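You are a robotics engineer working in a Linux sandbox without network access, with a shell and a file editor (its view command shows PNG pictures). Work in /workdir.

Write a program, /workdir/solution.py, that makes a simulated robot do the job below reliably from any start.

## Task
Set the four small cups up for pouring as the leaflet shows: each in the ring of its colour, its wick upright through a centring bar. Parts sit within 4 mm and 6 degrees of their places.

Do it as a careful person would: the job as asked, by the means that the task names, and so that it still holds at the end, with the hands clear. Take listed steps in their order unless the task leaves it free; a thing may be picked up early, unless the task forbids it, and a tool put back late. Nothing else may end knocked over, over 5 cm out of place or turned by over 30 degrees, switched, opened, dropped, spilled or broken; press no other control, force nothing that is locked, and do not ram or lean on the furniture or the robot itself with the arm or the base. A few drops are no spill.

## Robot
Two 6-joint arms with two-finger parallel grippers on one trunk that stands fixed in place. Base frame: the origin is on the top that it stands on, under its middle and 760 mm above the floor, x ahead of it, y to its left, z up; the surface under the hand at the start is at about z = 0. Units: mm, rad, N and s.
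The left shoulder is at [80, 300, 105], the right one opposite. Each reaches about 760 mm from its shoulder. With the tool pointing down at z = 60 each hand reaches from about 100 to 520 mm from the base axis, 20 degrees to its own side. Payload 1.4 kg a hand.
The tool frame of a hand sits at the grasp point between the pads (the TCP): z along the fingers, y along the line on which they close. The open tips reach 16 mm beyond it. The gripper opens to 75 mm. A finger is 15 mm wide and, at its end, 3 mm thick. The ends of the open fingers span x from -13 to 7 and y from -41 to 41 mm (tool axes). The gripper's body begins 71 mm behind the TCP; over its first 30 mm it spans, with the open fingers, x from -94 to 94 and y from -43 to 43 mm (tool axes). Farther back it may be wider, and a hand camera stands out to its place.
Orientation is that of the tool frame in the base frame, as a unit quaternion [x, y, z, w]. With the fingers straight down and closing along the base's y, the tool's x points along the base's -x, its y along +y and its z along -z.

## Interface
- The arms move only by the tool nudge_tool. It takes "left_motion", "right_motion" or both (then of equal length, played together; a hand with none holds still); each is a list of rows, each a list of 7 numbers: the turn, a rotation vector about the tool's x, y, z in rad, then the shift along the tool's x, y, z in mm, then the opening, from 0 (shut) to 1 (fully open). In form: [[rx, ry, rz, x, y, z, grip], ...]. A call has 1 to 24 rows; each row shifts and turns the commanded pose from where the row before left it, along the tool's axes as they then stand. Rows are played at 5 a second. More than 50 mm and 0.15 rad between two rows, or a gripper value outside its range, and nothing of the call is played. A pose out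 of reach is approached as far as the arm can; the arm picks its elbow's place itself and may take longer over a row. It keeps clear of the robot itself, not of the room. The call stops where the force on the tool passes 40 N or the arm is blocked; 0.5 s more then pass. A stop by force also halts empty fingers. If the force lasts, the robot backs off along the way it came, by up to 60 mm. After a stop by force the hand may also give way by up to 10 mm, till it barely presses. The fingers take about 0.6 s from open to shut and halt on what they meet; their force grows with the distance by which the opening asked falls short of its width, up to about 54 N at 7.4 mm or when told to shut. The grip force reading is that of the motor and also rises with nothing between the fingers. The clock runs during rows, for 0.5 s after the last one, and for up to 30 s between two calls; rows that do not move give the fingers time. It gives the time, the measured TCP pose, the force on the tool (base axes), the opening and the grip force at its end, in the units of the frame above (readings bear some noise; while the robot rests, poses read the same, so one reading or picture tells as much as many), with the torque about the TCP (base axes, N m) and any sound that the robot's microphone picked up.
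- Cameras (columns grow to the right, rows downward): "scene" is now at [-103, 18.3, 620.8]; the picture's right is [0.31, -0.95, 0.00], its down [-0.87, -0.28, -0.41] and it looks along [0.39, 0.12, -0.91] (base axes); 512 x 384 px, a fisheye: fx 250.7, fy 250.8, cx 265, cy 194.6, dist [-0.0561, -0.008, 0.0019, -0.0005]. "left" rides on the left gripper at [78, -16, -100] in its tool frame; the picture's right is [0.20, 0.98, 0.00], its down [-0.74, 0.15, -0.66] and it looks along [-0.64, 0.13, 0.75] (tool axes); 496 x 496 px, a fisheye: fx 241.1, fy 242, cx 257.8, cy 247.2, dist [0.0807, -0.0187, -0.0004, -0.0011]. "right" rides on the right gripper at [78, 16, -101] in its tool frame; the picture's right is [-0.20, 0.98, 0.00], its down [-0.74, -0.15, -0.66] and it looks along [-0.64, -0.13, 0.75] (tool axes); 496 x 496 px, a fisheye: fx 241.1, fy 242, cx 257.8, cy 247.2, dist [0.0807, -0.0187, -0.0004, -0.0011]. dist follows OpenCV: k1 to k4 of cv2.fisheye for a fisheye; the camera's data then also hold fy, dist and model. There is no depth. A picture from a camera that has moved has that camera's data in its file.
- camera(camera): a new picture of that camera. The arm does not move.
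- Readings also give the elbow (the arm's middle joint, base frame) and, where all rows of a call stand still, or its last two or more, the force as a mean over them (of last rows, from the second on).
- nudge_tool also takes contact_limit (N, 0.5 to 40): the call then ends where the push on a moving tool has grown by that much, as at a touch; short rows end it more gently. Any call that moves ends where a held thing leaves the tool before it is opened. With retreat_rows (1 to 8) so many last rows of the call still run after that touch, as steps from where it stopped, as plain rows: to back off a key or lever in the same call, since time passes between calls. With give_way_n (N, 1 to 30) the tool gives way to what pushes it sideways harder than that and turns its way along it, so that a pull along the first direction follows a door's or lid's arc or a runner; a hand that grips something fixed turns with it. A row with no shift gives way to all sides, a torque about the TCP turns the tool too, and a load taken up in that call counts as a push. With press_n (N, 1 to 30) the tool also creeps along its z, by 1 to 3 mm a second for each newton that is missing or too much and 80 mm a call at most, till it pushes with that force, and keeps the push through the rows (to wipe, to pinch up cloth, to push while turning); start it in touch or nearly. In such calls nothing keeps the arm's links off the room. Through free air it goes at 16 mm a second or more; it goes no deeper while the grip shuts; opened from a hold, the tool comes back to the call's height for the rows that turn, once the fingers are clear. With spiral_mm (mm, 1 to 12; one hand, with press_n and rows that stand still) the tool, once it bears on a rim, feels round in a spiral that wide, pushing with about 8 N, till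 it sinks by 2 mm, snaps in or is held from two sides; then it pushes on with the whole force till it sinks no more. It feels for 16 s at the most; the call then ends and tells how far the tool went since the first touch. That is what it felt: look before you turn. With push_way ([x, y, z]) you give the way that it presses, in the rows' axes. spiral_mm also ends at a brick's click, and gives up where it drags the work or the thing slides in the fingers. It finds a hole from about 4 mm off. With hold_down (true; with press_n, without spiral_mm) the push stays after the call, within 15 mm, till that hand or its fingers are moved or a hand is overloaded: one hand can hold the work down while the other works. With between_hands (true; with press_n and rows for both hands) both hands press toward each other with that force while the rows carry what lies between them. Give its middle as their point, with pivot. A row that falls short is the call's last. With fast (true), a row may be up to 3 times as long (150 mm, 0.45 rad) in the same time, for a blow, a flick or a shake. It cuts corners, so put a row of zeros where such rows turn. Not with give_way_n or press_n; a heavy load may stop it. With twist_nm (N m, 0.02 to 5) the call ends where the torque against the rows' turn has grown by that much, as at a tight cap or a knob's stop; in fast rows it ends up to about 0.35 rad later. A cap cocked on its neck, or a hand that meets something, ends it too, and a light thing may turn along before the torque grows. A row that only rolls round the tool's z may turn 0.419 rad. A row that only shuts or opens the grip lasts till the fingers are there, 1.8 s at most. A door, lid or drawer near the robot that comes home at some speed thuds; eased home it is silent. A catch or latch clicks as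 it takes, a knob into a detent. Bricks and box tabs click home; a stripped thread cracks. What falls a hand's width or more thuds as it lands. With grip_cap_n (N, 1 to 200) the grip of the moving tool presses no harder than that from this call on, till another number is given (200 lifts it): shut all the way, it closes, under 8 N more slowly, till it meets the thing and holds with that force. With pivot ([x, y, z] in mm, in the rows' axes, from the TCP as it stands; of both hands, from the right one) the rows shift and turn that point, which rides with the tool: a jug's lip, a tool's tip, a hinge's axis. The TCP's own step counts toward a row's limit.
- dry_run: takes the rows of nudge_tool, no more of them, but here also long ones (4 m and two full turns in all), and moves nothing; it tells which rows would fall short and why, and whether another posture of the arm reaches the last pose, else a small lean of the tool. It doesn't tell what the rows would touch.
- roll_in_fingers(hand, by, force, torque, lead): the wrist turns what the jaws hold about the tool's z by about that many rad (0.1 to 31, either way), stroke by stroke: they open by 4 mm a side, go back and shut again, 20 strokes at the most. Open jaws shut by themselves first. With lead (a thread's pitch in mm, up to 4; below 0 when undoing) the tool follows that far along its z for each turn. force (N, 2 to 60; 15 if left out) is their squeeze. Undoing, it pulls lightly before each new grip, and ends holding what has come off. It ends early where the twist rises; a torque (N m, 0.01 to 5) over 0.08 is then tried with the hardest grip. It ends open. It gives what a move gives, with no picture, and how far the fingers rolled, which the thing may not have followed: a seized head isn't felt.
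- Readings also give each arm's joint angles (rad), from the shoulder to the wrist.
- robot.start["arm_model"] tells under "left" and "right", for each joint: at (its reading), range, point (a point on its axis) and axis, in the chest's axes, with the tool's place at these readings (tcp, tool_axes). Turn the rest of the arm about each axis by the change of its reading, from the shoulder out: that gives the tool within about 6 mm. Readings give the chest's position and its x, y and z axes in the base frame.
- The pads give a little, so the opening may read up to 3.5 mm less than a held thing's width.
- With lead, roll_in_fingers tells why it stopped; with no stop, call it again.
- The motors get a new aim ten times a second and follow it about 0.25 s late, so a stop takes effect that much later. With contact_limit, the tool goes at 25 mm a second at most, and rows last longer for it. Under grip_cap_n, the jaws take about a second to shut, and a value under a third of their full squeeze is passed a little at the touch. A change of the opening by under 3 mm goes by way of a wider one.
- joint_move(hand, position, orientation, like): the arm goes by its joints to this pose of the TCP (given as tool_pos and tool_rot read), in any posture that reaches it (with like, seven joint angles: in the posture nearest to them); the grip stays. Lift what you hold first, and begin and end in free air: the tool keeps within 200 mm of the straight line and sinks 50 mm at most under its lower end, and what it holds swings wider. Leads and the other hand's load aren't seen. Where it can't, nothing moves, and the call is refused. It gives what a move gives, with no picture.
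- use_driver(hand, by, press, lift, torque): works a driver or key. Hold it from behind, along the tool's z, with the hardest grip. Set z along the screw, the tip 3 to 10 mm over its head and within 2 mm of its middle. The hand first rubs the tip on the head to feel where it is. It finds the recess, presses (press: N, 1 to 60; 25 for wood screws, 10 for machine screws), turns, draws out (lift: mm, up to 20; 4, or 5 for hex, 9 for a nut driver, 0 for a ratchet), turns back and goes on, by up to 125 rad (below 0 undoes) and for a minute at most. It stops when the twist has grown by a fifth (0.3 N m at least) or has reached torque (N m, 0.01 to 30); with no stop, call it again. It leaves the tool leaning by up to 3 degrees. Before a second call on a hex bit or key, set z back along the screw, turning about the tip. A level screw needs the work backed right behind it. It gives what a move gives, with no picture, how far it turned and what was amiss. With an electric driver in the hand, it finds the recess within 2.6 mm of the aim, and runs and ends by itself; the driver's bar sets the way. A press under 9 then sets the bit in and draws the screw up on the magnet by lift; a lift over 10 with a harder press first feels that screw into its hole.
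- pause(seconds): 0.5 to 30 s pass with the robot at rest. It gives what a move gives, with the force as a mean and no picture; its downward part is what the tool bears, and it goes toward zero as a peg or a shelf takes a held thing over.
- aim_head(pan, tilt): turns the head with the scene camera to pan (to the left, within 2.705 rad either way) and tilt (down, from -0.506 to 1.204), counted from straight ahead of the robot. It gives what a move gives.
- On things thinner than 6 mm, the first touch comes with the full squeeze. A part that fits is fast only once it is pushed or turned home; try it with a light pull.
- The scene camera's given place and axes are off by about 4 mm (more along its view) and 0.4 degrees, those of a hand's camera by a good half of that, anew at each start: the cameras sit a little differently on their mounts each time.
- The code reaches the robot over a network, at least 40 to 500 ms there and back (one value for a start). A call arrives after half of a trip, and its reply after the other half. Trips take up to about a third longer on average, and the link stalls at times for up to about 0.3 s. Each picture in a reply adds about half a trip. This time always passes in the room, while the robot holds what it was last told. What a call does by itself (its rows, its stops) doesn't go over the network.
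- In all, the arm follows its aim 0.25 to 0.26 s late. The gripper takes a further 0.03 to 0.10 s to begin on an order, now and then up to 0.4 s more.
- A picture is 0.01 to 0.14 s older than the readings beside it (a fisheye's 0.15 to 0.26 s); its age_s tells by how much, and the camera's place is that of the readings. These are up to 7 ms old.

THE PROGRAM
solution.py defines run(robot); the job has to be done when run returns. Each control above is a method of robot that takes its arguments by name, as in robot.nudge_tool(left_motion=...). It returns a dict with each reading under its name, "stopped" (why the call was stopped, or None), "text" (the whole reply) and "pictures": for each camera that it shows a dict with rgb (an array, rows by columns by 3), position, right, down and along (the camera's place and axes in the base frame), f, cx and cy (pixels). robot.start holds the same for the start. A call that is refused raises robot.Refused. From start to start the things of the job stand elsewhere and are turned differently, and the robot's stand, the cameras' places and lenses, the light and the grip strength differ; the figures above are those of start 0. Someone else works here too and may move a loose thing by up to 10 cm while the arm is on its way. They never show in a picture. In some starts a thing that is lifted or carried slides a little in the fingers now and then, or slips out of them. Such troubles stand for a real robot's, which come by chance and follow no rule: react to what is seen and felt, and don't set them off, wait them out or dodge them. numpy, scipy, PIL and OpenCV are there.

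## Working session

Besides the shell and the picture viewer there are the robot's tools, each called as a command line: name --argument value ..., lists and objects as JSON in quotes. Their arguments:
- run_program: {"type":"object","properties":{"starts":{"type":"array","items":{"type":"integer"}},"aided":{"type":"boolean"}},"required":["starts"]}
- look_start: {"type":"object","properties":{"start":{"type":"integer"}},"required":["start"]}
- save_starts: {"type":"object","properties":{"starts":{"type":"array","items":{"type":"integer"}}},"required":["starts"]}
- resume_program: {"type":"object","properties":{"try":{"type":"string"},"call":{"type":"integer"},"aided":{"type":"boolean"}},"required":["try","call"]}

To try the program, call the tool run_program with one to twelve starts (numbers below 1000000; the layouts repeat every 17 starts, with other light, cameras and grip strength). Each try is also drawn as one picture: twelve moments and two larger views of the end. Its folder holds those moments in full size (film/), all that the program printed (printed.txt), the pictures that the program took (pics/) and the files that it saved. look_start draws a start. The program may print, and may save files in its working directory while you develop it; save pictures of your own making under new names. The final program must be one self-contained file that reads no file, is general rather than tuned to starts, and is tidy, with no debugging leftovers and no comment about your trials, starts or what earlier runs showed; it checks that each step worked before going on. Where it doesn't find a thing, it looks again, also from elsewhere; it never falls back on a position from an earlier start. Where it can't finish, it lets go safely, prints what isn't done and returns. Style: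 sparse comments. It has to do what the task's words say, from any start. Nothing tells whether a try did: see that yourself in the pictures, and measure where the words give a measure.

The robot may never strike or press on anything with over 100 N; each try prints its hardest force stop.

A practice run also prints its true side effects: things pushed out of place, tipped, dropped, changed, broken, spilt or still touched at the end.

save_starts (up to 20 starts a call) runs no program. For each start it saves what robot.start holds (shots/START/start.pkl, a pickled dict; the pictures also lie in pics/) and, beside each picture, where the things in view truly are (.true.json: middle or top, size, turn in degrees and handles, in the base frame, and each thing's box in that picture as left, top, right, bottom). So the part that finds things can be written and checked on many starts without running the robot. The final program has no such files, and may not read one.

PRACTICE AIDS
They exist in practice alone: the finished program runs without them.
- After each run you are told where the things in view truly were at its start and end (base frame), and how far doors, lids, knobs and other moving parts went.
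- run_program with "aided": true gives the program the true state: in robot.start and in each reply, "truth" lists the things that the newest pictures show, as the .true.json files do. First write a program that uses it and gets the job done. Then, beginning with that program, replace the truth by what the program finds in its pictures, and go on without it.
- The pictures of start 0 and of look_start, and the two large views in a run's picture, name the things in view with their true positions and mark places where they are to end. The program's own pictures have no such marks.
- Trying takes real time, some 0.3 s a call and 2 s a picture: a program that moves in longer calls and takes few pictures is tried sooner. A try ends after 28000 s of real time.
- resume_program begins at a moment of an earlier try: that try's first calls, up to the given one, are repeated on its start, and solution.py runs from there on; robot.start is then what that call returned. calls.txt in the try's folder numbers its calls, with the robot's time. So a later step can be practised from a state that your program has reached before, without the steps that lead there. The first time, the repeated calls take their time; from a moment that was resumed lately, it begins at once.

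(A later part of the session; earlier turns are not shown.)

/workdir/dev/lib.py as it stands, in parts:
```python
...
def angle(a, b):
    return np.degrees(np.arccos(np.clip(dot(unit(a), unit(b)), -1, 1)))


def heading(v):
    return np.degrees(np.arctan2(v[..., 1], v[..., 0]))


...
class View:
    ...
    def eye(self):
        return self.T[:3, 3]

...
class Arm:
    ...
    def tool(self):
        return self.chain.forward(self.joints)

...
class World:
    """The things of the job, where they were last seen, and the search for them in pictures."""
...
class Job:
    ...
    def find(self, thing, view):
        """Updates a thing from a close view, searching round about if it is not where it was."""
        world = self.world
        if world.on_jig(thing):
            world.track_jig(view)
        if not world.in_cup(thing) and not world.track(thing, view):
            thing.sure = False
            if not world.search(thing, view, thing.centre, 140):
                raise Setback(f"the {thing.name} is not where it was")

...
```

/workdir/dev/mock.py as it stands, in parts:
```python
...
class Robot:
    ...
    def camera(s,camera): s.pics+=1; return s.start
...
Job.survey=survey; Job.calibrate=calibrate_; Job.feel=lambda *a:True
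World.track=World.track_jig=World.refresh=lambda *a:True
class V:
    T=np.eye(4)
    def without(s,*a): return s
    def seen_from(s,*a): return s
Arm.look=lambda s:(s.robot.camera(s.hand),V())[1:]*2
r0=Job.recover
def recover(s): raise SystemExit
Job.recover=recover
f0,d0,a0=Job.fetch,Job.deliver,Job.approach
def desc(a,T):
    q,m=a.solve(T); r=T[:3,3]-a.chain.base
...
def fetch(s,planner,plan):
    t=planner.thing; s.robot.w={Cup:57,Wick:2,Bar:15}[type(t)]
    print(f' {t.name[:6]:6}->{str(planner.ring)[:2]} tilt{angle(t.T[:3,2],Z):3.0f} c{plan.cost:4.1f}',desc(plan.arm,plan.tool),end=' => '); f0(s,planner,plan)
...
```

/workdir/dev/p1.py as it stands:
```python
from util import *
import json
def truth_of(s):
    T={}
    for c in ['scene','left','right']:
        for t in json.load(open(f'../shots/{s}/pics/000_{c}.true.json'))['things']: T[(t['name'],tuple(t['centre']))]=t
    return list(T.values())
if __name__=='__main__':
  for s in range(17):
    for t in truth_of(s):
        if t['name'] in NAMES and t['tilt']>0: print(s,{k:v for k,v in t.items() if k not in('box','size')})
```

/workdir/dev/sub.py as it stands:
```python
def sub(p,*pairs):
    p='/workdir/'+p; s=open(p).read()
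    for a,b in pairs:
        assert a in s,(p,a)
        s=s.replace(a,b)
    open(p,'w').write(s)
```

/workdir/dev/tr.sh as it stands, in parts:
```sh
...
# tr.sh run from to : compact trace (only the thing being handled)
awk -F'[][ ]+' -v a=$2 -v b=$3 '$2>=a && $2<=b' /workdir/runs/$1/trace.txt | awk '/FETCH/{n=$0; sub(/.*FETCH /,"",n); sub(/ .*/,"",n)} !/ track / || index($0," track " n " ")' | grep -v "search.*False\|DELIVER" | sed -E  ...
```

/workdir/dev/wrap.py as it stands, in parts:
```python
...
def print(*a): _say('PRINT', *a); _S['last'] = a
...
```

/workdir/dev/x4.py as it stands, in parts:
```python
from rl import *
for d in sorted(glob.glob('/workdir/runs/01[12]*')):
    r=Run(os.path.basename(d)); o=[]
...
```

```bash
cd /workdir/dev && python - <<'E'
from sub import sub
import os; os.chdir('/workdir')
sub('dev/mock.py',
("""World.track=World.track_jig=World.refresh=lambda *a:True
class V:
    T=np.eye(4)
""","""World.track=World.track_jig=World.refresh=lambda *a:True
def judge(s,t,ring,views):
    if len(views)>=t.sides:
        t.ring=ring
        if t.sides>1: print('      views',[(round(angle(v.eye-t.centre-31*Z,Z)),round(heading(v.eye-t.centre)),round(np.linalg.norm(v.eye-t.centre))) for v in views])
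    return bool(t.ring)
World.judge=judge
class V:
    T=np.eye(4)
    def __init__(s,eye=None): s.eye=eye
"""),
("(s.robot.camera(s.hand),V())","(s.robot.camera(s.hand),V((s.tool@s.mount)[:3,3]))"),
("{Cup:57,","{Cup:47,"))
E
(timeout 500 python mock.py 12 > /tmp/a.txt 2>&1 &); timeout 500 python mock.py 4 > /tmp/b.txt 2>&1; sleep 20; cut -c1-170 /tmp/a.txt /tmp/b.txt
```

```text
== 12
 viewpoints left 302 [1.57 1.05 0.82 0.49 1.41 3.53]
 viewpoints right 314 [0.94 1.15 1.3  0.88 1.38 3.67]
 pink c->pi tilt  0 c 0.0 l [381. 387.  56.] r333 lean0 j6 90 j7 -0 m0.36 => FINAL c0.0 l [201.  40.  57.] r296 lean0 j6 90 j7 -1 m0.41
 blue c->bl tilt 17 c 0.2 l [213. 462.  52.] r223 lean10 j6 96 j7 -36 m0.38 => FINAL c0.0 l [292.  61.  57.] r333 lean8 j6 90 j7 -1 m0.52
 green ->gr tilt  0 c 0.0 l [400. 279.  56.] r341 lean0 j6 90 j7 3 m0.35 => FINAL c0.0 l [180. 131.  57.] r207 lean0 j6 90 j7 6 m0.45
 orange->or tilt  0 c 0.0 l [232. 299.  56.] r172 lean8 j6 90 j7 0 m0.17 => FINAL c0.0 l [271. 152.  57.] r258 lean8 j6 90 j7 3 m0.57
 wick  ->gr tilt  0 c 0.3 r [ 220. -198.   90.] r190 lean15 j6 91 j7 2 m0.33 => FINAL c0.3 r [182. 129.  95.] r446 lean15 j6 90 j7 1 m0.35
      views [(35, -116, 204), (57, -32, 255)]
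 wick  ->or tilt  0 c 0.7 r [ 279. -199.   90.] r241 lean25 j6 88 j7 -5 m0.56 => FINAL c0.5 r [272. 149.  95.] r497 lean25 j6 93 j7 6 m0.52
      views [(43, -130, 195), (61, -65, 247)]
 wick  ->pi tilt  0 c 0.3 r [ 341. -198.   90.] r299 lean10 j6 91 j7 5 m0.47 => FINAL c0.3 r [203.  38.  95.] r367 lean10 j6 89 j7 -6 m0.38
      views [(32, -117, 207), (60, -61, 244)]
 wick  ->bl tilt  0 c 0.3 r [ 400. -198.   90.] r355 lean15 j6 90 j7 2 m0.54 => FINAL c0.3 r [294.  59.  95.] r429 lean15 j6 90 j7 -1 m0.40
      views [(35, -131, 204), (63, -65, 258)]
 bar   ->gr tilt  0 c 0.3 r [ 194. -126.   29.] r220 lean15 j6 87 j7 -11 m0.37 => FINAL c0.2 r [179. 139.  88.] r455 lean15 j6 83 j7 -27 m0.31
 bar   ->or tilt  0 c 0.5 l [425. -76.  29.] r524 lean20 j6 83 j7 -20 m0.41 => FINAL c0.3 l [275. 141.  88.] r267 lean20 j6 77 j7 -41 m0.57
 bar   ->pi tilt  0 c 0.2 r [ 515. -137.   19.] r484 lean10 j6 91 j7 7 m0.33 => FINAL c0.2 r [200.  48.  88.] r375 lean10 j6 84 j7 -33 m0.37
 bar   ->bl tilt  0 c 0.6 r [ 487. -248.   20.] r430 lean15 j6 104 j7 64 m0.49 => FINAL c0.2 r [292.  68.  88.] r436 lean15 j6 79 j7 -44 m0.31
all cups, wicks and bars are in place
sim 470s calls 177 pics 76 cpu 33
== 4
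 viewpoints left 177 [0.78 0.91 1.12 0.81 1.5  3.39]
 viewpoints right 81 [0.9  0.5  0.34 0.2  0.8  2.34]
 pink c->pi tilt 87 c 6.0 l [408. 253.  27.] r351 lean5 j6 85 j7 -79 m0.51 => stay tilt83 c5.5 l [349.  30.  36.] r396 lean1 j6 91 j7 82 m0.39
 pink c->pi tilt 83 c 2.2 r [349.  30.  35.] r439 lean38 j6 93 j7 4 m1.06 => FINAL c1.4 r [ 196. -259.   59.] r142 lean45 j6 57 j7 40 m0.29
 blue c->bl tilt  0 c 0.2 r [243. 143.  55.] r479 lean15 j6 89 j7 -5 m0.41 => FINAL c0.1 r [ 288. -257.   56.] r232 lean15 j6 88 j7 -7 m0.54
 green ->gr tilt 15 c 0.5 l [460.  79.  51.] r458 lean9 j6 87 j7 8 m0.27 => FINAL c0.2 l [ 191. -165.   56.] r483 lean22 j6 88 j7 -6 m0.63
 orange->or tilt 10 c 0.3 r [207.  14.  56.] r346 lean2 j6 92 j7 77 m0.40 => FINAL c0.0 r [ 283. -164.   57.] r261 lean7 j6 91 j7 -6 m0.31
 wick  ->gr tilt  0 c 0.3 r [ 221. -499.   90.] r256 lean5 j6 90 j7 -5 m0.39 => FINAL c0.2 r [ 192. -167.   95.] r188 lean5 j6 90 j7 -2 m0.35
      views [(28, -143, 211), (64, 114, 273)]
 wick  ->or tilt  0 c 0.3 r [ 281. -499.   90.] r297 lean5 j6 90 j7 3 m0.38 => FINAL c0.2 r [ 287. -162.   95.] r265 lean5 j6 90 j7 -1 m0.37
      views [(28, -158, 211), (59, -96, 237)]
 wick  ->pi tilt  0 c 0.3 r [ 341. -498.   90.] r344 lean10 j6 89 j7 -5 m0.43 => FINAL c0.3 r [ 197. -261.   95.] r142 lean10 j6 92 j7 11 m0.21
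      views [(32, 173, 207), (62, 78, 264)]
 wick  ->bl tilt  0 c 0.3 r [ 401. -498.   90.] r394 lean10 j6 90 j7 -0 m0.36 => FINAL c0.3 r [ 291. -256.   95.] r235 lean10 j6 89 j7 -7 m0.45
      views [(32, -172, 207), (62, 100, 240)]
 bar   ->gr tilt 16 c 0.5 r [ 182. -460.   28.] r202 lean16 j6 77 j7 -57 m0.59 => FINAL c0.2 r [ 191. -156.   87.] r195 lean0 j6 90 j7 -37 m0.32
 bar   ->or tilt 90 c 9.8 r [ 325. -555.   26.] r367 lean8 j6 85 j7 -35 m0.57 => stay tilt0 c8.4 r [298.  -2.  33.] r381 lean57 j6 147 j7 10 m0.50
 bar   ->or tilt  0 c 0.3 r [316.  -1.  27.] r394 lean0 j6 90 j7 -9 m0.33 => FINAL c0.2 r [ 285. -151.   87.] r270 lean0 j6 90 j7 -52 m0.33
 bar   ->pi tilt  0 c 0.8 r [  74. -523.   19.] r224 lean5 j6 88 j7 -27 m0.67 => FINAL c0.7 r [ 196. -250.   88.] r145 lean5 j6 86 j7 -62 m0.24
 bar   ->bl tilt  0 c 1.4 r [ 499. -511.   20.] r487 lean25 j6 103 j7 29 m0.75 => FINAL c0.6 r [ 290. -248.   88.] r236 lean25 j6 65 j7 -87 m0.32
all cups, wicks and bars are in place
sim 605s calls 223 pics 88 cpu 63
```

run_program --starts '[0,2,3,4,6,7,9,10,11,13,14,15]' --aided true

```text
start 0: the program ran to its end; ended at 961 s after 378 calls; force stops 0; side effects: none; picture: runs/013_start0/film.png
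truly, at the start (base frame, mm): pouring jig middle [256.0, 93.0, 14.0], turned -91.0 degrees; small casting cup middle [201.0, 283.0, 40.0], turned 160.0 degrees; short waxed wick middle [220.0, -198.0, 52.0], turned -90.0 degrees; wick centring bar middle [197.0, -121.0, 15.0], turned -139.0 degrees; small casting cup middle [207.0, 380.0, 40.0], turned 94.0 degrees; short waxed wick middle [280.0, -198.0, 52.0], turned -90.0 degrees; wick centring bar middle [340.0, -70.0, 15.0], turned -179.0 degrees; small casting cup middle [322.0, 265.0, 40.0], turned -161.0 degrees; short waxed wick middle [340.0, -198.0, 52.0], turned -90.0 degrees; wick centring bar middle [421.0, 75.0, 6.0], turned 63.0 degrees; small casting cup middle [477.0, 359.0, 35.0], turned -140.0 degrees; short waxed wick middle [400.0, -198.0, 52.0], turned -90.0 degrees; wick centring bar middle [420.0, -135.0, 15.0], turned 58.0 degrees; steel wax pitcher middle [413.0, -426.0, 48.0], turned 60.0 degrees; casting cup board middle [309.0, 345.0, 5.0], turned -96.0 degrees; left hot plate heat dial middle [523.0, -395.0, 43.0], turned to 210.0 degrees (shut 210.0, open 0.0)
truly, at the end (base frame, mm): pouring jig middle [256.0, 93.0, 14.0], turned -91.0 degrees; small casting cup middle [305.0, 138.0, 41.0], turned 162.0 degrees; short waxed wick middle [211.0, 139.0, 57.0], turned -50.0 degrees; wick centring bar middle [197.0, -121.0, 15.0], turned -139.0 degrees; small casting cup middle [302.0, 44.0, 41.0], turned 20.0 degrees; short waxed wick middle [304.0, 139.0, 57.0], turned -59.0 degrees; wick centring bar middle [212.0, 141.0, 75.0], turned -92.0 degrees; small casting cup middle [210.0, 141.0, 41.0], turned 169.0 degrees; short waxed wick middle [208.0, 47.0, 57.0], turned -56.0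 degrees; wick centring bar middle [209.0, 47.0, 75.0], turned 88.0 degrees; small casting cup middle [209.0, 47.0, 41.0], turned 69.0 degrees; short waxed wick middle [303.0, 45.0, 57.0], turned -49.0 degrees; wick centring bar middle [304.0, 138.0, 75.0], turned 89.0 degrees; sponge middle [25.0, -530.0, 16.0]; candle snuffer middle [58.0, -670.0, 15.0], turned 174.0 degrees; trivet middle [250.0, -610.0, 9.0], turned -85.0 degrees
truly, parts that move: left hot plate heat dial turns from 210 (shut) to 0 (open) degrees: 210 at the start, 210 to 210 on the way, 210 at the end; kitchen scale tare button slides from 0 (shut) to 2 (open) mm: -0 at the start, -0 to -0 on the way, -0 at the end
not in place: bar

start 2: the program ran to its end; ended at 1014 s after 422 calls; force stops 0; side effects: none; picture: runs/013_start2/film.png
truly, at the start (base frame, mm): pouring jig middle [237.0, 119.0, 14.0], turned -96.0 degrees; small casting cup middle [173.0, 321.0, 40.0], turned -33.0 degrees; short waxed wick middle [220.0, -198.0, 52.0], turned -90.0 degrees; wick centring bar middle [65.0, -103.0, 6.0], turned 67.0 degrees; small casting cup middle [193.0, 444.0, 40.0], turned 110.0 degrees; short waxed wick middle [280.0, -198.0, 52.0], turned -90.0 degrees; wick centring bar middle [202.0, -79.0, 15.0], turned 18.0 degrees; small casting cup middle [329.0, 369.0, 40.0], turned -50.0 degrees; short waxed wick middle [340.0, -198.0, 52.0], turned -90.0 degrees; wick centring bar middle [506.0, -221.0, 6.0], turned -24.0 degrees; small casting cup middle [474.0, 455.0, 25.0], turned -85.0 degrees; short waxed wick middle [400.0, -198.0, 52.0], turned -90.0 degrees; wick centring bar middle [430.0, -141.0, 15.0], turned -21.0 degrees; steel wax pitcher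 middle [413.0, -426.0, 48.0], turned 60.0 degrees; casting cup board middle [296.0, 377.0, 5.0], turned -87.0 degrees; left hot plate heat dial middle [523.0, -395.0, 43.0], turned to 210.0 degrees (shut 210.0, open 0.0)
truly, at the end (base frame, mm): pouring jig middle [237.0, 119.0, 14.0], turned -96.0 degrees; wick centring bar middle [65.0, -103.0, 6.0], turned 67.0 degrees; small casting cup middle [279.0, 66.0, 41.0], turned 5.0 degrees; wick centring bar middle [337.0, -138.0, 15.0], turned 29.0 degrees; short waxed wick middle [186.0, 76.0, 57.0], turned -123.0 degrees; wick centring bar middle [506.0, -221.0, 6.0], turned -24.0 degrees; small casting cup middle [184.0, 76.0, 41.0], turned -141.0 degrees; wick centring bar middle [430.0, -141.0, 15.0], turned -21.0 degrees; wick bar board middle [310.0, -140.0, 5.0], turned -90.0 degrees; sponge middle [25.0, -530.0, 16.0]; candle snuffer middle [58.0, -670.0, 15.0], turned 174.0 degrees; trivet middle [250.0, -610.0, 9.0], turned -85.0 degrees; steel wax pitcher middle [399.0, -637.0, 48.0], turned 30.0 degrees; steel wax pitcher middle [413.0, -426.0, 48.0], turned 60.0 degrees
truly, parts that move: left hot plate heat dial turns from 210 (shut) to 0 (open) degrees: 210 at the start, 210 to 210 on the way, 210 at the end; kitchen scale tare button slides from 0 (shut) to 2 (open) mm: -0 at the start, -0 to -0 on the way, -0 at the end
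not in place: bar, bar, bar, bar

start 3: the program ran to its end; ended at 1239 s after 483 calls; force stops 0; side effects: none; picture: runs/013_start3/film.png
truly, at the start (base frame, mm): pouring jig middle [274.0, 117.0, 14.0], turned -92.0 degrees; small casting cup middle [382.0, 301.0, 40.0], turned 169.0 degrees; short waxed wick middle [232.0, -180.0, 52.0], turned -88.0 degrees; wick centring bar middle [182.0, -124.0, 12.0], turned -23.0 degrees; small casting cup middle [491.0, 379.0, 25.0], turned -26.0 degrees; short waxed wick middle [292.0, -178.0, 52.0], turned -88.0 degrees; wick centring bar middle [450.0, -229.0, 11.0], turned 61.0 degrees; small casting cup middle [183.0, 464.0, 40.0], turned -157.0 degrees; short waxed wick middle [352.0, -176.0, 52.0], turned -88.0 degrees; wick centring bar middle [373.0, -265.0, 6.0], turned 45.0 degrees; small casting cup middle [334.0, 411.0, 40.0], turned -110.0 degrees; short waxed wick middle [412.0, -175.0, 52.0], turned -88.0 degrees; wick centring bar middle [428.0, -108.0, 15.0], turned 67.0 degrees; steel wax pitcher middle [413.0, -426.0, 48.0], turned 60.0 degrees; casting cup board middle [305.0, 378.0, 5.0], turned -92.0 degrees; left hot plate heat dial middle [523.0, -395.0, 43.0], turned to 210.0 degrees (shut 210.0, open 0.0)
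truly, at the end (base frame, mm): pouring jig middle [274.0, 117.0, 14.0], turned -92.0 degrees; small casting cup middle [323.0, 163.0, 41.0], turned 148.0 degrees; short waxed wick middle [226.0, 163.0, 57.0], turned -46.0 degrees; wick centring bar middle [182.0, -124.0, 12.0], turned -23.0 degrees; small casting cup middle [320.0, 69.0, 41.0], turned 120.0 degrees; short waxed wick middle [324.0, 164.0, 57.0], turned -8.0 degrees; wick centring bar middle [450.0, -229.0, 11.0], turned 61.0 degrees; small casting cup middle [229.0, 166.0, 41.0], turned 108.0 degrees; wick centring bar middle [373.0, -265.0, 6.0], turned 45.0 degrees; small casting cup middle [225.0, 72.0, 41.0], turned 167.0 degrees; wick centring bar middle [428.0, -108.0, 15.0], turned 67.0 degrees; sponge middle [25.0, -530.0, 16.0]; candle snuffer middle [58.0, -670.0, 15.0], turned 174.0 degrees; trivet middle [250.0, -610.0, 9.0], turned -85.0 degrees; craft stick middle [270.0, 585.0, 1.0], turned -92.0 degrees; casting cup board middle [305.0, 378.0, 5.0], turned -92.0 degrees
truly, parts that move: left hot plate heat dial turns from 210 (shut) to 0 (open) degrees: 210 at the start, 210 to 210 on the way, 210 at the end; kitchen scale tare button slides from 0 (shut) to 2 (open) mm: -0 at the start, -0 to -0 on the way, -0 at the end
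not in place: wick, wick, bar, bar, bar, bar

start 4: the program ran to its end; ended at 1010 s after 400 calls; force stops 0; side effects: none; picture: runs/013_start4/film.png
truly, at the start (base frame, mm): pouring jig middle [241.0, -212.0, 14.0], turned -87.0 degrees; small casting cup middle [212.0, 12.0, 40.0], turned 38.0 degrees; short waxed wick middle [220.0, -498.0, 52.0], turned -90.0 degrees; wick centring bar middle [68.0, -514.0, 6.0], turned -56.0 degrees; small casting cup middle [244.0, 146.0, 40.0], turned 76.0 degrees; short waxed wick middle [280.0, -498.0, 52.0], turned -90.0 degrees; wick centring bar middle [174.0, -461.0, 13.0], turned 4.0 degrees; small casting cup middle [459.0, 78.0, 36.0], turned 29.0 degrees; short waxed wick middle [340.0, -498.0, 52.0], turned -90.0 degrees; wick centring bar middle [323.0, -554.0, 8.0], turned -7.0 degrees; small casting cup middle [407.0, 234.0, 26.0], turned -4.0 degrees; wick centring bar middle [494.0, -504.0, 6.0], turned -55.0 degrees; craft stick middle [382.0, 265.0, 1.0], turned -66.0 degrees; craft stick middle [337.0, 297.0, 1.0], turned -81.0 degrees; craft stick middle [312.0, 269.0, 1.0], turned -88.0 degrees; craft stick middle [297.0, 291.0, 1.0], turned -90.0 degrees
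truly, at the end (base frame, mm): pouring jig middle [241.0, -212.0, 14.0], turned -87.0 degrees; small casting cup middle [285.0, -163.0, 41.0], turned 17.0 degrees; short waxed wick middle [189.0, -171.0, 57.0], turned 25.0 degrees; wick centring bar middle [68.0, -514.0, 6.0], turned -56.0 degrees; small casting cup middle [292.0, -257.0, 41.0], turned 33.0 degrees; short waxed wick middle [280.0, -498.0, 52.0], turned -90.0 degrees; wick centring bar middle [174.0, -461.0, 13.0], turned 4.0 degrees; small casting cup middle [192.0, -169.0, 41.0], turned -36.0 degrees; short waxed wick middle [340.0, -498.0, 52.0], turned -90.0 degrees; wick centring bar middle [323.0, -554.0, 8.0], turned -7.0 degrees; small casting cup middle [196.0, -261.0, 41.0], turned 112.0 degrees; short waxed wick middle [400.0, -498.0, 52.0], turned -90.0 degrees; wick centring bar middle [494.0, -504.0, 6.0], turned -55.0 degrees; casting cup board middle [310.0, 70.0, 5.0], turned -90.0 degrees; craft stick middle [282.0, 274.0, 1.0], turned -91.0 degrees; craft stick middle [312.0, 269.0, 1.0], turned -88.0 degrees
truly, parts that move: kitchen scale tare button slides from 0 (shut) to 2 (open) mm: -0 at the start, -0 to -0 on the way, -0 at the end
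not in place: wick, wick, wick, wick, bar, bar, bar, bar

start 6: the program ran to its end; ended at 857 s after 414 calls; force stops 0; side effects: none; picture: runs/013_start6/film.png
truly, at the start (base frame, mm): pouring jig middle [216.0, -165.0, 14.0], turned -84.0 degrees; small casting cup middle [427.0, 56.0, 40.0], turned 173.0 degrees; short waxed wick middle [216.0, -490.0, 52.0], turned -91.0 degrees; wick centring bar middle [27.0, -463.0, 6.0], turned 101.0 degrees; small casting cup middle [146.0, -7.0, 25.0], turned -82.0 degrees; short waxed wick middle [276.0, -492.0, 52.0], turned -91.0 degrees; wick centring bar middle [328.0, -412.0, 15.0], turned -13.0 degrees; small casting cup middle [264.0, 135.0, 40.0], turned 144.0 degrees; short waxed wick middle [336.0, -493.0, 52.0], turned -91.0 degrees; wick centring bar middle [510.0, -418.0, 6.0], turned 153.0 degrees; small casting cup middle [415.0, 147.0, 40.0], turned -77.0 degrees; wick centring bar middle [405.0, -415.0, 15.0], turned -82.0 degrees; craft stick middle [382.0, 265.0, 1.0], turned -66.0 degrees; craft stick middle [337.0, 297.0, 1.0], turned -81.0 degrees; craft stick middle [312.0, 269.0, 1.0], turned -88.0 degrees; craft stick middle [297.0, 291.0, 1.0], turned -90.0 degrees
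truly, at the end (base frame, mm): pouring jig middle [216.0, -165.0, 14.0], turned -84.0 degrees; small casting cup middle [259.0, -114.0, 41.0], turned 153.0 degrees; short waxed wick middle [164.0, -121.0, 57.0], turned 6.0 degrees; wick centring bar middle [228.0, -209.0, 36.0], turned -69.0 degrees; small casting cup middle [278.0, -203.0, 47.0], turned -138.0 degrees; short waxed wick middle [258.0, -115.0, 57.0], turned -7.0 degrees; wick centring bar middle [165.0, -120.0, 77.0], turned 104.0 degrees; small casting cup middle [165.0, -122.0, 41.0], turned 102.0 degrees; short waxed wick middle [254.0, -268.0, 33.0], turned 9.0 degrees; wick centring bar middle [510.0, -418.0, 6.0], turned 153.0 degrees; small casting cup middle [263.0, -291.0, 36.0], turned 14.0 degrees; short waxed wick middle [304.0, -197.0, 45.0], turned -50.0 degrees; wick centring bar middle [258.0, -116.0, 77.0], turned 95.0 degrees; wick bar board middle [307.0, -434.0, 5.0], turned -91.0 degrees; wicking leaflet middle [581.0, -133.0, 133.0], turned -91.0 degrees; casting cup board middle [322.0, 67.0, 5.0], turned -85.0 degrees
truly, parts that move: kitchen scale tare button slides from 0 (shut) to 2 (open) mm: -0 at the start, -0 to -0 on the way, -0 at the end; left hot plate heat dial turns from 210 (shut) to 0 (open) degrees: 210 at the start, 210 to 210 on the way, 210 at the end
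not in place: bar, bar

start 7: the program ran to its end; ended at 1090 s after 491 calls; force stops 0; side effects: none; picture: runs/013_start7/film.png
truly, at the start (base frame, mm): pouring jig middle [268.0, -169.0, 14.0], turned -87.0 degrees; small casting cup middle [273.0, 65.0, 40.0], turned -82.0 degrees; short waxed wick middle [220.0, -498.0, 52.0], turned -90.0 degrees; wick centring bar middle [39.0, -496.0, 6.0], turned -46.0 degrees; small casting cup middle [187.0, 207.0, 25.0], turned 174.0 degrees; short waxed wick middle [280.0, -498.0, 52.0], turned -90.0 degrees; wick centring bar middle [177.0, -420.0, 14.0], turned -148.0 degrees; small casting cup middle [389.0, -10.0, 40.0], turned 65.0 degrees; wick centring bar middle [395.0, -415.0, 15.0], turned 143.0 degrees; small casting cup middle [366.0, 131.0, 40.0], turned 171.0 degrees; wick centring bar middle [489.0, -443.0, 6.0], turned 136.0 degrees; craft stick middle [382.0, 265.0, 1.0], turned -66.0 degrees; craft stick middle [337.0, 297.0, 1.0], turned -81.0 degrees; craft stick middle [312.0, 269.0, 1.0], turned -88.0 degrees; craft stick middle [297.0, 291.0, 1.0], turned -90.0 degrees; steel wax pitcher middle [527.0, 306.0, 48.0], turned 10.0 degrees
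truly, at the end (base frame, mm): pouring jig middle [268.0, -169.0, 14.0], turned -87.0 degrees; small casting cup middle [314.0, -120.0, 41.0], turned -107.0 degrees; short waxed wick middle [220.0, -126.0, 57.0], turned 16.0 degrees; wick centring bar middle [319.0, -214.0, 75.0], turned 93.0 degrees; small casting cup middle [318.0, -213.0, 41.0], turned -7.0 degrees; short waxed wick middle [223.0, -220.0, 57.0], turned -11.0 degrees; wick centring bar middle [312.0, -120.0, 75.0], turned 94.0 degrees; small casting cup middle [218.0, -124.0, 41.0], turned 63.0 degrees; short waxed wick middle [313.0, -120.0, 57.0], turned 52.0 degrees; wick centring bar middle [395.0, -415.0, 15.0], turned 143.0 degrees; small casting cup middle [224.0, -217.0, 41.0], turned 116.0 degrees; short waxed wick middle [317.0, -214.0, 57.0], turned -41.0 degrees; wick centring bar middle [221.0, -125.0, 76.0], turned -88.0 degrees; kitchen scale middle [50.0, 630.0, 9.0], turned -90.0 degrees; kitchen scale tare button middle [-36.0, 575.0, 19.0], slid to -0.0 (shut 0.0, open 2.0); wick bar board middle [310.0, -440.0, 5.0], turned -90.0 degrees
truly, parts that move: kitchen scale tare button slides from 0 (shut) to 2 (open) mm: -0 at the start, -0 to -0 on the way, -0 at the end
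not in place: bar

start 9: the program ran to its end; ended at 1306 s after 481 calls; force stops 0; side effects: none; picture: runs/013_start9/film.png
truly, at the start (base frame, mm): pouring jig middle [260.0, -174.0, 14.0], turned -96.0 degrees; small casting cup middle [172.0, -9.0, 40.0], turned -85.0 degrees; short waxed wick middle [220.0, -498.0, 52.0], turned -90.0 degrees; wick centring bar middle [81.0, -547.0, 6.0], turned 76.0 degrees; small casting cup middle [222.0, 118.0, 40.0], turned -95.0 degrees; short waxed wick middle [280.0, -498.0, 52.0], turned -90.0 degrees; wick centring bar middle [387.0, -461.0, 15.0], turned -179.0 degrees; small casting cup middle [380.0, 42.0, 40.0], turned -32.0 degrees; wick centring bar middle [438.0, -365.0, 15.0], turned 83.0 degrees; small casting cup middle [329.0, 215.0, 25.0], turned -156.0 degrees; wick centring bar middle [490.0, -552.0, 6.0], turned 4.0 degrees; craft stick middle [382.0, 265.0, 1.0], turned -66.0 degrees; craft stick middle [337.0, 297.0, 1.0], turned -81.0 degrees; craft stick middle [312.0, 269.0, 1.0], turned -88.0 degrees; craft stick middle [297.0, 291.0, 1.0], turned -90.0 degrees; steel wax pitcher middle [527.0, 306.0, 48.0], turned 10.0 degrees
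truly, at the end (base frame, mm): pouring jig middle [260.0, -174.0, 14.0], turned -96.0 degrees; small casting cup middle [312.0, -132.0, 41.0], turned -105.0 degrees; short waxed wick middle [218.0, -124.0, 57.0], turned -3.0 degrees; wick centring bar middle [209.0, -217.0, 76.0], turned -96.0 degrees; small casting cup middle [302.0, -226.0, 41.0], turned -147.0 degrees; short waxed wick middle [209.0, -217.0, 57.0], turned -31.0 degrees; wick centring bar middle [387.0, -461.0, 15.0], turned -179.0 degrees; small casting cup middle [219.0, -123.0, 41.0], turned -41.0 degrees; short waxed wick middle [302.0, -132.0, 58.0], turned -27.0 degrees; wick centring bar middle [218.0, -123.0, 75.0], turned 84.0 degrees; small casting cup middle [208.0, -215.0, 41.0], turned -112.0 degrees; short waxed wick middle [300.0, -225.0, 57.0], turned -51.0 degrees; wick centring bar middle [310.0, -132.0, 75.0], turned 88.0 degrees; kitchen scale tare button middle [-36.0, 575.0, 19.0], slid to -0.0 (shut 0.0, open 2.0); kitchen scale middle [50.0, 630.0, 9.0], turned -90.0 degrees; wax pellet tub middle [245.0, 640.0, 55.0], turned -70.0 degrees
truly, parts that move: kitchen scale tare button slides from 0 (shut) to 2 (open) mm: -0 at the start, -0 to -0 on the way, -0 at the end; left hot plate heat dial turns from 210 (shut) to 0 (open) degrees: 210 at the start, 210 to 210 on the way, 210 at the end
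not in place: bar

start 10: the program ran to its end; ended at 865 s after 287 calls; force stops 0; side effects: none; picture: runs/013_start10/film.png
truly, at the start (base frame, mm): pouring jig middle [219.0, 129.0, 14.0], turned -105.0 degrees; small casting cup middle [252.0, 347.0, 40.0], turned 101.0 degrees; short waxed wick middle [220.0, -198.0, 52.0], turned -90.0 degrees; wick centring bar middle [189.0, -130.0, 15.0], turned 175.0 degrees; small casting cup middle [241.0, 461.0, 40.0], turned 21.0 degrees; short waxed wick middle [280.0, -198.0, 52.0], turned -90.0 degrees; wick centring bar middle [306.0, -127.0, 15.0], turned -95.0 degrees; small casting cup middle [393.0, 298.0, 40.0], turned 2.0 degrees; short waxed wick middle [340.0, -198.0, 52.0], turned -90.0 degrees; wick centring bar middle [385.0, -257.0, 8.0], turned 162.0 degrees; small casting cup middle [426.0, 456.0, 40.0], turned 15.0 degrees; short waxed wick middle [400.0, -198.0, 52.0], turned -90.0 degrees; wick centring bar middle [457.0, -53.0, 8.0], turned -86.0 degrees; steel wax pitcher middle [413.0, -426.0, 48.0], turned 60.0 degrees; casting cup board middle [309.0, 366.0, 5.0], turned -90.0 degrees; left hot plate heat dial middle [523.0, -395.0, 43.0], turned to 210.0 degrees (shut 210.0, open 0.0)
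truly, at the end (base frame, mm): pouring jig middle [219.0, 129.0, 14.0], turned -105.0 degrees; small casting cup middle [276.0, 163.0, 41.0], turned 82.0 degrees; short waxed wick middle [184.0, 184.0, 57.0], turned -29.0 degrees; wick centring bar middle [185.0, 185.0, 75.0], turned -106.0 degrees; small casting cup middle [253.0, 71.0, 41.0], turned -67.0 degrees; short waxed wick middle [277.0, 162.0, 57.0], turned -53.0 degrees; wick centring bar middle [306.0, -127.0, 15.0], turned -95.0 degrees; small casting cup middle [184.0, 186.0, 41.0], turned -56.0 degrees; short waxed wick middle [162.0, 95.0, 57.0], turned -35.0 degrees; wick centring bar middle [385.0, -257.0, 8.0], turned 162.0 degrees; small casting cup middle [162.0, 95.0, 41.0], turned -68.0 degrees; wick centring bar middle [457.0, -53.0, 8.0], turned -86.0 degrees; sponge middle [25.0, -530.0, 16.0]; candle snuffer middle [58.0, -670.0, 15.0], turned 174.0 degrees; trivet middle [250.0, -610.0, 9.0], turned -85.0 degrees; casting cup board middle [309.0, 366.0, 5.0], turned -90.0 degrees
truly, parts that move: left hot plate heat dial turns from 210 (shut) to 0 (open) degrees: 210 at the start, 210 to 210 on the way, 210 at the end; kitchen scale tare button slides from 0 (shut) to 2 (open) mm: -0 at the start, -0 to -0 on the way, -0 at the end
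not in place: bar, bar, bar

start 11: the program ran to its end; ended at 590 s after 246 calls; force stops 0; side effects: wicking cup green broken; wicking wick is still touched; picture: runs/013_start11/film.png
truly, at the start (base frame, mm): pouring jig middle [247.0, 119.0, 14.0], turned -80.0 degrees; small casting cup middle [267.0, 293.0, 40.0], turned -85.0 degrees; short waxed wick middle [219.0, -196.0, 52.0], turned -87.0 degrees; wick centring bar middle [74.0, -117.0, 6.0], turned -88.0 degrees; small casting cup middle [193.0, 421.0, 40.0], turned 127.0 degrees; short waxed wick middle [278.0, -193.0, 52.0], turned -87.0 degrees; wick centring bar middle [273.0, -95.0, 15.0], turned -92.0 degrees; small casting cup middle [489.0, 363.0, 25.0], turned -91.0 degrees; short waxed wick middle [338.0, -189.0, 52.0], turned -87.0 degrees; wick centring bar middle [333.0, -91.0, 15.0], turned -85.0 degrees; small casting cup middle [367.0, 526.0, 25.0], turned 13.0 degrees; short waxed wick middle [398.0, -186.0, 52.0], turned -87.0 degrees; wick centring bar middle [414.0, -106.0, 15.0], turned 6.0 degrees; steel wax pitcher middle [413.0, -426.0, 48.0], turned 60.0 degrees; casting cup board middle [310.0, 370.0, 5.0], turned -90.0 degrees; left hot plate heat dial middle [523.0, -395.0, 43.0], turned to 210.0 degrees (shut 210.0, open 0.0)
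truly, at the end (base frame, mm): pouring jig middle [247.0, 119.0, 14.0], turned -80.0 degrees; small casting cup middle [286.0, 172.0, 41.0], turned -123.0 degrees; short waxed wick middle [219.0, -196.0, 52.0], turned -87.0 degrees; wick centring bar middle [74.0, -117.0, 6.0], turned -88.0 degrees; small casting cup middle [301.0, 79.0, 41.0], turned 32.0 degrees; short waxed wick middle [278.0, -193.0, 52.0], turned -87.0 degrees; wick centring bar middle [273.0, -95.0, 15.0], turned -92.0 degrees; small casting cup middle [193.0, 158.0, 41.0], turned -40.0 degrees; short waxed wick middle [338.0, -189.0, 52.0], turned -87.0 degrees; wick centring bar middle [333.0, -91.0, 15.0], turned -85.0 degrees; small casting cup middle [209.0, 64.0, 41.0], turned -95.0 degrees; short waxed wick middle [524.0, -381.0, 150.0], turned -108.0 degrees; wick centring bar middle [414.0, -106.0, 15.0], turned 6.0 degrees; left hot plate heat dial middle [523.0, -395.0, 43.0], turned to 210.0 degrees (shut 210.0, open 0.0); wicking leaflet middle [577.0, 26.0, 133.0], turned -92.0 degrees; steel wax pitcher middle [413.0, -426.0, 48.0], turned 60.0 degrees
truly, parts that move: left hot plate heat dial turns from 210 (shut) to 0 (open) degrees: 210 at the start, 210 to 210 on the way, 210 at the end; kitchen scale tare button slides from 0 (shut) to 2 (open) mm: -0 at the start, -0 to -0 on the way, -0 at the end
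not in place: wick, wick, wick, wick, bar, bar, bar, bar

start 13: the program ran to its end; ended at 724 s after 187 calls; force stops 0; side effects: none; picture: runs/013_start13/film.png
truly, at the start (base frame, mm): pouring jig middle [223.0, 109.0, 14.0], turned -116.0 degrees; small casting cup middle [301.0, 330.0, 40.0], turned 167.0 degrees; short waxed wick middle [220.0, -198.0, 52.0], turned -90.0 degrees; wick centring bar middle [44.0, -153.0, 6.0], turned 1.0 degrees; small casting cup middle [185.0, 447.0, 40.0], turned 28.0 degrees; short waxed wick middle [280.0, -198.0, 52.0], turned -90.0 degrees; wick centring bar middle [344.0, -238.0, 15.0], turned 174.0 degrees; small casting cup middle [161.0, 291.0, 36.0], turned 162.0 degrees; short waxed wick middle [340.0, -198.0, 52.0], turned -90.0 degrees; wick centring bar middle [437.0, -85.0, 15.0], turned -82.0 degrees; small casting cup middle [492.0, 439.0, 25.0], turned 100.0 degrees; short waxed wick middle [400.0, -198.0, 52.0], turned -90.0 degrees; wick centring bar middle [500.0, -153.0, 6.0], turned -121.0 degrees; steel wax pitcher middle [413.0, -426.0, 48.0], turned 60.0 degrees; casting cup board middle [310.0, 370.0, 5.0], turned -90.0 degrees; wick bar board middle [310.0, -140.0, 5.0], turned -90.0 degrees
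truly, at the end (base frame, mm): pouring jig middle [223.0, 109.0, 14.0], turned -116.0 degrees; small casting cup middle [286.0, 131.0, 41.0], turned 127.0 degrees; wick centring bar middle [44.0, -153.0, 6.0], turned 1.0 degrees; small casting cup middle [244.0, 46.0, 41.0], turned -75.0 degrees; wick centring bar middle [344.0, -238.0, 15.0], turned 174.0 degrees; small casting cup middle [122.0, 315.0, 25.0], turned 4.0 degrees; wick centring bar middle [437.0, -85.0, 15.0], turned -82.0 degrees; small casting cup middle [160.0, 88.0, 41.0], turned 64.0 degrees; wick centring bar middle [500.0, -153.0, 6.0], turned -121.0 degrees; sponge middle [25.0, -530.0, 16.0]; candle snuffer middle [58.0, -670.0, 15.0], turned 174.0 degrees; trivet middle [250.0, -610.0, 9.0], turned -85.0 degrees; casting cup board middle [310.0, 370.0, 5.0], turned -90.0 degrees; steel wax pitcher middle [399.0, -637.0, 48.0], turned 30.0 degrees; kitchen scale tare button middle [-36.0, 875.0, 19.0], slid to -0.0 (shut 0.0, open 2.0); steel wax pitcher middle [413.0, -426.0, 48.0], turned 60.0 degrees
truly, parts that move: left hot plate heat dial turns from 210 (shut) to 0 (open) degrees: 210 at the start, 210 to 210 on the way, 210 at the end; kitchen scale tare button slides from 0 (shut) to 2 (open) mm: -0 at the start, -0 to -0 on the way, -0 at the end
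not in place: green cup, wick, wick, wick, wick, bar, bar, bar, bar

start 14: the program ran to its end; ended at 258 s after 100 calls; force stops 0; side effects: none; picture: runs/013_start14/film.png
truly, at the start (base frame, mm): pouring jig middle [230.0, 107.0, 14.0], turned -106.0 degrees; small casting cup middle [237.0, 299.0, 40.0], turned 35.0 degrees; short waxed wick middle [221.0, -187.0, 52.0], turned -94.0 degrees; wick centring bar middle [43.0, -122.0, 6.0], turned 82.0 degrees; small casting cup middle [230.0, 429.0, 40.0], turned 78.0 degrees; short waxed wick middle [281.0, -191.0, 52.0], turned -94.0 degrees; wick centring bar middle [263.0, -83.0, 15.0], turned 142.0 degrees; small casting cup middle [493.0, 431.0, 25.0], turned -87.0 degrees; short waxed wick middle [341.0, -195.0, 52.0], turned -94.0 degrees; wick centring bar middle [437.0, -97.0, 15.0], turned 148.0 degrees; small casting cup middle [328.0, 519.0, 25.0], turned -6.0 degrees; short waxed wick middle [401.0, -198.0, 52.0], turned -94.0 degrees; wick centring bar middle [490.0, -224.0, 6.0], turned -4.0 degrees; steel wax pitcher middle [413.0, -426.0, 48.0], turned 60.0 degrees; casting cup board middle [307.0, 364.0, 5.0], turned -89.0 degrees; left hot plate heat dial middle [523.0, -395.0, 43.0], turned to 210.0 degrees (shut 210.0, open 0.0)
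truly, at the end (base frame, mm): pouring jig middle [230.0, 107.0, 14.0], turned -106.0 degrees; small casting cup middle [237.0, 299.0, 40.0], turned 35.0 degrees; short waxed wick middle [221.0, -187.0, 52.0], turned -94.0 degrees; wick centring bar middle [43.0, -122.0, 6.0], turned 82.0 degrees; small casting cup middle [262.0, 47.0, 41.0], turned -7.0 degrees; short waxed wick middle [281.0, -191.0, 52.0], turned -94.0 degrees; wick centring bar middle [263.0, -83.0, 15.0], turned 142.0 degrees; short waxed wick middle [341.0, -195.0, 52.0], turned -94.0 degrees; wick centring bar middle [437.0, -97.0, 15.0], turned 148.0 degrees; small casting cup middle [176.0, 65.0, 48.0], turned -129.0 degrees; short waxed wick middle [401.0, -198.0, 52.0], turned -94.0 degrees; wick centring bar middle [490.0, -224.0, 6.0], turned -4.0 degrees; sponge middle [25.0, -530.0, 16.0]; candle snuffer middle [58.0, -670.0, 15.0], turned 174.0 degrees; trivet middle [250.0, -610.0, 9.0], turned -85.0 degrees; wick bar board middle [315.0, -135.0, 5.0], turned -94.0 degrees
truly, parts that move: left hot plate heat dial turns from 210 (shut) to 0 (open) degrees: 210 at the start, 210 to 210 on the way, 210 at the end
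not in place: orange cup, green cup, pink cup, wick, wick, wick, wick, bar, bar, bar, bar

start 15: the program ran to its end; ended at 1114 s after 521 calls; force stops 0; side effects: none; picture: runs/013_start15/film.png
truly, at the start (base frame, mm): pouring jig middle [251.0, -151.0, 14.0], turned -89.0 degrees; small casting cup middle [143.0, 96.0, 25.0], turned -82.0 degrees; short waxed wick middle [218.0, -507.0, 52.0], turned -89.0 degrees; wick centring bar middle [96.0, -463.0, 6.0], turned -167.0 degrees; small casting cup middle [143.0, 1.0, 25.0], turned 85.0 degrees; short waxed wick middle [278.0, -505.0, 52.0], turned -89.0 degrees; wick centring bar middle [439.0, -450.0, 14.0], turned 0.0 degrees; small casting cup middle [406.0, 18.0, 40.0], turned -57.0 degrees; short waxed wick middle [338.0, -504.0, 52.0], turned -89.0 degrees; wick centring bar middle [356.0, -393.0, 15.0], turned 48.0 degrees; small casting cup middle [414.0, 147.0, 40.0], turned 174.0 degrees; short waxed wick middle [398.0, -503.0, 52.0], turned -89.0 degrees; wick centring bar middle [391.0, -258.0, 6.0], turned -86.0 degrees; craft stick middle [382.0, 265.0, 1.0], turned -66.0 degrees; craft stick middle [337.0, 297.0, 1.0], turned -81.0 degrees; craft stick middle [312.0, 269.0, 1.0], turned -88.0 degrees
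truly, at the end (base frame, mm): pouring jig middle [251.0, -151.0, 14.0], turned -89.0 degrees; small casting cup middle [298.0, -103.0, 41.0], turned -86.0 degrees; short waxed wick middle [203.0, -105.0, 57.0], turned 18.0 degrees; wick centring bar middle [96.0, -463.0, 6.0], turned -167.0 degrees; small casting cup middle [300.0, -197.0, 41.0], turned 30.0 degrees; short waxed wick middle [206.0, -200.0, 57.0], turned -6.0 degrees; wick centring bar middle [298.0, -106.0, 77.0], turned 91.0 degrees; small casting cup middle [205.0, -105.0, 41.0], turned -93.0 degrees; short waxed wick middle [298.0, -104.0, 57.0], turned -1.0 degrees; wick centring bar middle [300.0, -204.0, 57.0], turned 106.0 degrees; small casting cup middle [206.0, -199.0, 41.0], turned -7.0 degrees; wick centring bar middle [204.0, -105.0, 75.0], turned -88.0 degrees; kitchen scale middle [50.0, 630.0, 9.0], turned -90.0 degrees; kitchen scale tare button middle [-36.0, 575.0, 19.0], slid to -0.0 (shut 0.0, open 2.0); casting cup board middle [332.0, 70.0, 5.0], turned -92.0 degrees; wick bar board middle [307.0, -447.0, 5.0], turned -89.0 degrees
truly, parts that move: kitchen scale tare button slides from 0 (shut) to 2 (open) mm: -0 at the start, -0 to -0 on the way, -0 at the end; left hot plate heat dial turns from 210 (shut) to 0 (open) degrees: 210 at the start, 210 to 210 on the way, 210 at the end

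RuntimeError: dev call limit

the wick has left the fingers
```

```bash
cd /workdir && cat > dev/ev.py <<'E'
"""ev.py run [from to]: one line of events per run"""
import sys,re,glob
for d in sorted(glob.glob('/workdir/runs/'+sys.argv[1]),key=lambda s:int(s.split('start')[-1])):
    a,b=map(int,sys.argv[2:4]) if len(sys.argv)>2 else (0,9999); o=[]
    for l in open(d+'/trace.txt'):
        m=re.match(r'\[ *(\d+) +\d+\] *(.*)',l)
        if not m or not a<=int(m[1])<=b: continue
        n,t=m[1],m[2]
        if t.startswith('FETCH'):
            x=re.match(r'FETCH (.*?) -> (\w+) (\w)\w+ c([\d.]+)',t); o.append(f"{n}:{x[1].replace(' cup','').replace('wick','w').replace('bar','b')[:3]}>{x[2][:1]}{x[3].upper()}"+(f'({x[4]})' if float(x[4])>2.5 else ''))
        elif t.startswith('=> ring'): o.append('ok' if 'None' not in t else '--')
        elif t.startswith('PRINT'): o.append('{'+re.sub('the | cup|stopped in row \\d+ \\(\\w+ hand\\): |; the comm.*','',t[6:])[:38].replace('is not where it was','LOST')+'}')
        elif t.startswith('!! TEXT'): o.append('<'+t[8:50]+'>')
    r=[]
    for x in o:
        if r and r[-1][0]==x: r[-1][1]+=1
        else: r.append([x,1])
    print(d.split('/')[-1][4:],' '.join(x+(f'x{k}' if k>1 else '') for x,k in r))
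E
python dev/ev.py '013*'
```

```text
start0 48:pin>pL(7.6) -- 74:pin>pL(2.8) ok 99:blu>bL ok 122:ora>oL ok 142:gre>gL ok 165:w1>gR ok 195:w0>oR ok 221:w2>pR ok 248:w3>bR ok 275:b1>gR {hand finds no way in} 280:b2>gR(5.5) ok 308:b1>oR(2.7) ok 334:b3>pR ok {no way to take bar}x12 {not in place: bar}
start2 41:pin>pL(6.1) -- 76:pin>pR(2.8) ok 106:blu>bL ok 129:ora>oL ok 152:gre>gL ok 176:w0>gR ok 202:w1>oR ok 231:w2>pR -- 277:w2>pL ok 306:w3>bR ok 338:b0>gR -- 363:b1>gL <left hand out of reach, approached as far >x12 {fingers missed bar} <left hand out of reach, approached as far >x2 395:b1>gL {no free way for left arm} <left hand out of reach, approached as far > 396:b1>gL <left hand out of reach, approached as far >x12 {no free way for left arm} {row 1 steps farther than a row can; no} {not in place: bar, bar, bar, bar}
start3 47:pin>pL ok 68:blu>bL(6.8) -- 93:blu>bR ok 121:gre>gL ok 145:ora>oL ok 166:w0>gR <right hand out of reach, approached as far> ok 196:w2>oR {fingers missed wick} 213:w2>oR {fingers missed wick} 230:w2>oR {fingers missed wick} 247:w1>oL -- 286:w1>oL ok 313:w3>pR {fingers missed wick} 331:w3>pR {fingers missed wick} 348:w3>pR {fingers missed wick} 365:w2>pR {fingers missed wick} 382:w2>pR {fingers missed wick} 399:w2>pR {fingers missed wick} 416:w3>pR {fingers missed wick} 433:w3>pR {fingers missed wick} 450:w3>pR {fingers missed wick} 467:w2>pR {fingers missed wick} {not in place: wick, wick, bar, bar, ba}
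start4 <left hand out of reach, approached as far > 39:pin>pL(6.1) -- 72:pin>pR {right arm stopped: held thing left too} 87:pin>pR {right arm stopped: held thing left too}x2 <left hand out of reach, approached as far > 119:blu>bR ok 148:gre>gL <left hand out of reach, approached as far >x9 {fingers missed green} <left hand out of reach, approached as far >x5 {left arm stopped: arm was blocked}x3 194:gre>gL ok 222:ora>oR ok <left hand out of reach, approached as far > {not found: pink} <left hand out of reach, approached as far >x2 345:pin>pR <left hand out of reach, approached as far > ok 371:w0>gR {row 1 steps farther than a row can; no} {not in place: wick, wick, wick, wick, }
start6 43:pin>pL ok 73:blu>bR(5.7) -- 97:blu>bR ok 120:gre>gL ok 147:ora>oL ok 174:w0>gR ok 201:w1>oR ok 230:w2>pR {fingers missed wick} 246:w2>pR(7.5) -- 267:w2>pR ok 295:w3>bR ok 321:b1>gR ok 348:b2>oR ok 374:b0>pR <right hand out of reach, approached as far>x2 <left hand out of reach, approached as far > -- <left hand out of reach, approached as far > 413:b3>bR {row 1 steps farther than a row can; no} {not in place: bar, bar}
start7 44:pin>pR ok 71:blu>bL ok 99:gre>gR ok 128:ora>oR ok 152:w0>gR ok 185:w2>oR -- 225:w2>oR -- 266:w2>oR ok 295:w1>pR ok 322:w3>bR -- 361:w3>bR ok 389:b2>oR(3.4) {hand finds no way in} 392:b0>oR(4.2) ok 417:b3>gR ok 442:b2>bR {hand finds no way in} 446:b1>bR ok {no way to take bar}x11 {not in place: bar}
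start9 57:blu>bR ok 88:pin>pL(6.7) {pink has left fingers} 105:pin>pL(7.1) -- 129:ora>oR ok 152:gre>gR ok 174:pin>pR(2.7) {fingers missed pink} 189:pin>pR(2.7) ok 222:w0>gR ok 252:w2>oR ok 275:w1>pR ok 305:w3>bR ok 335:b1>gR(4.3) {hand finds no way in} 338:b2>gR(6.7) ok 366:b1>oR {hand finds no way in} 373:b3>oR -- 411:b3>oL(3.5) ok 446:b0>pR ok {no way to take bar}x9 {not in place: bar}
start10 46:pin>pL ok 68:blu>bL ok 89:gre>gL ok 112:ora>oL ok 134:w0>gR ok 162:w1>oR ok 193:w2>pR ok 222:w3>bR ok 247:b0>gL ok {no way to take bar}x13 {not in place: bar, bar, bar}
start11 42:pin>pL(4.0) ok 67:blu>bL {blue has left fingers} 88:gre>gL(5.8) <heard: crack> {left arm stopped: held thing left tool} 103:gre>gL(5.8) -- 124:ora>oL ok 146:gre>gL {green has left fingers} 162:gre>gL(2.8) <left hand out of reach, approached as far > ok 192:w1>oL <left hand out of reach, approached as far >x10 {fingers missed wick} <left hand out of reach, approached as far >x2 218:w2>oL <left hand out of reach, approached as far >x2 {no free way for left arm} <left hand out of reach, approached as far > 223:w3>oR <left hand out of reach, approached as far > <right hand out of reach, approached as far> {jig LOST} <right hand out of reach, approached as far> {jig LOST} {row 1 steps farther than a row can; no} {not in place: wick, wick, wick, wick, }
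start13 45:blu>bL ok 73:pin>pL(5.9) -- 101:pin>pL ok 124:ora>oL ok 148:gre>gL(4.3) <left hand out of reach, approached as far >x2 {fingers missed green} {no way to take green}x12 {not in place: green, wick, wick, wick,}
start14 48:blu>bL ok 69:pin>pL(5.2) <left hand out of reach, approached as far >x3 -- {row 1 steps farther than a row can; no} {not in place: orange, green, pink, wic}
start15 45:pin>pL {pink LOST} 53:pin>pL {pink LOST} 60:pin>pL {pink LOST} 67:blu>bR(5.9) {right arm stopped: held thing left too} {blue has left fingers} 97:gre>gL ok 130:ora>oR ok 157:pin>pL {pink has left fingers} 179:pin>pL -- 214:blu>bR(2.7) {right arm stopped: held thing left too} 226:blu>bR(2.8) {right arm stopped: held thing left too} 239:blu>bR(2.6) ok 274:pin>pR ok 303:w0>gR {wick has left fingers} 321:w0>gR ok 345:w2>oR ok 370:w1>pR ok 396:w3>bR ok 422:b3>gR ok 445:b2>oR ok 473:b1>bR(3.6) --
```

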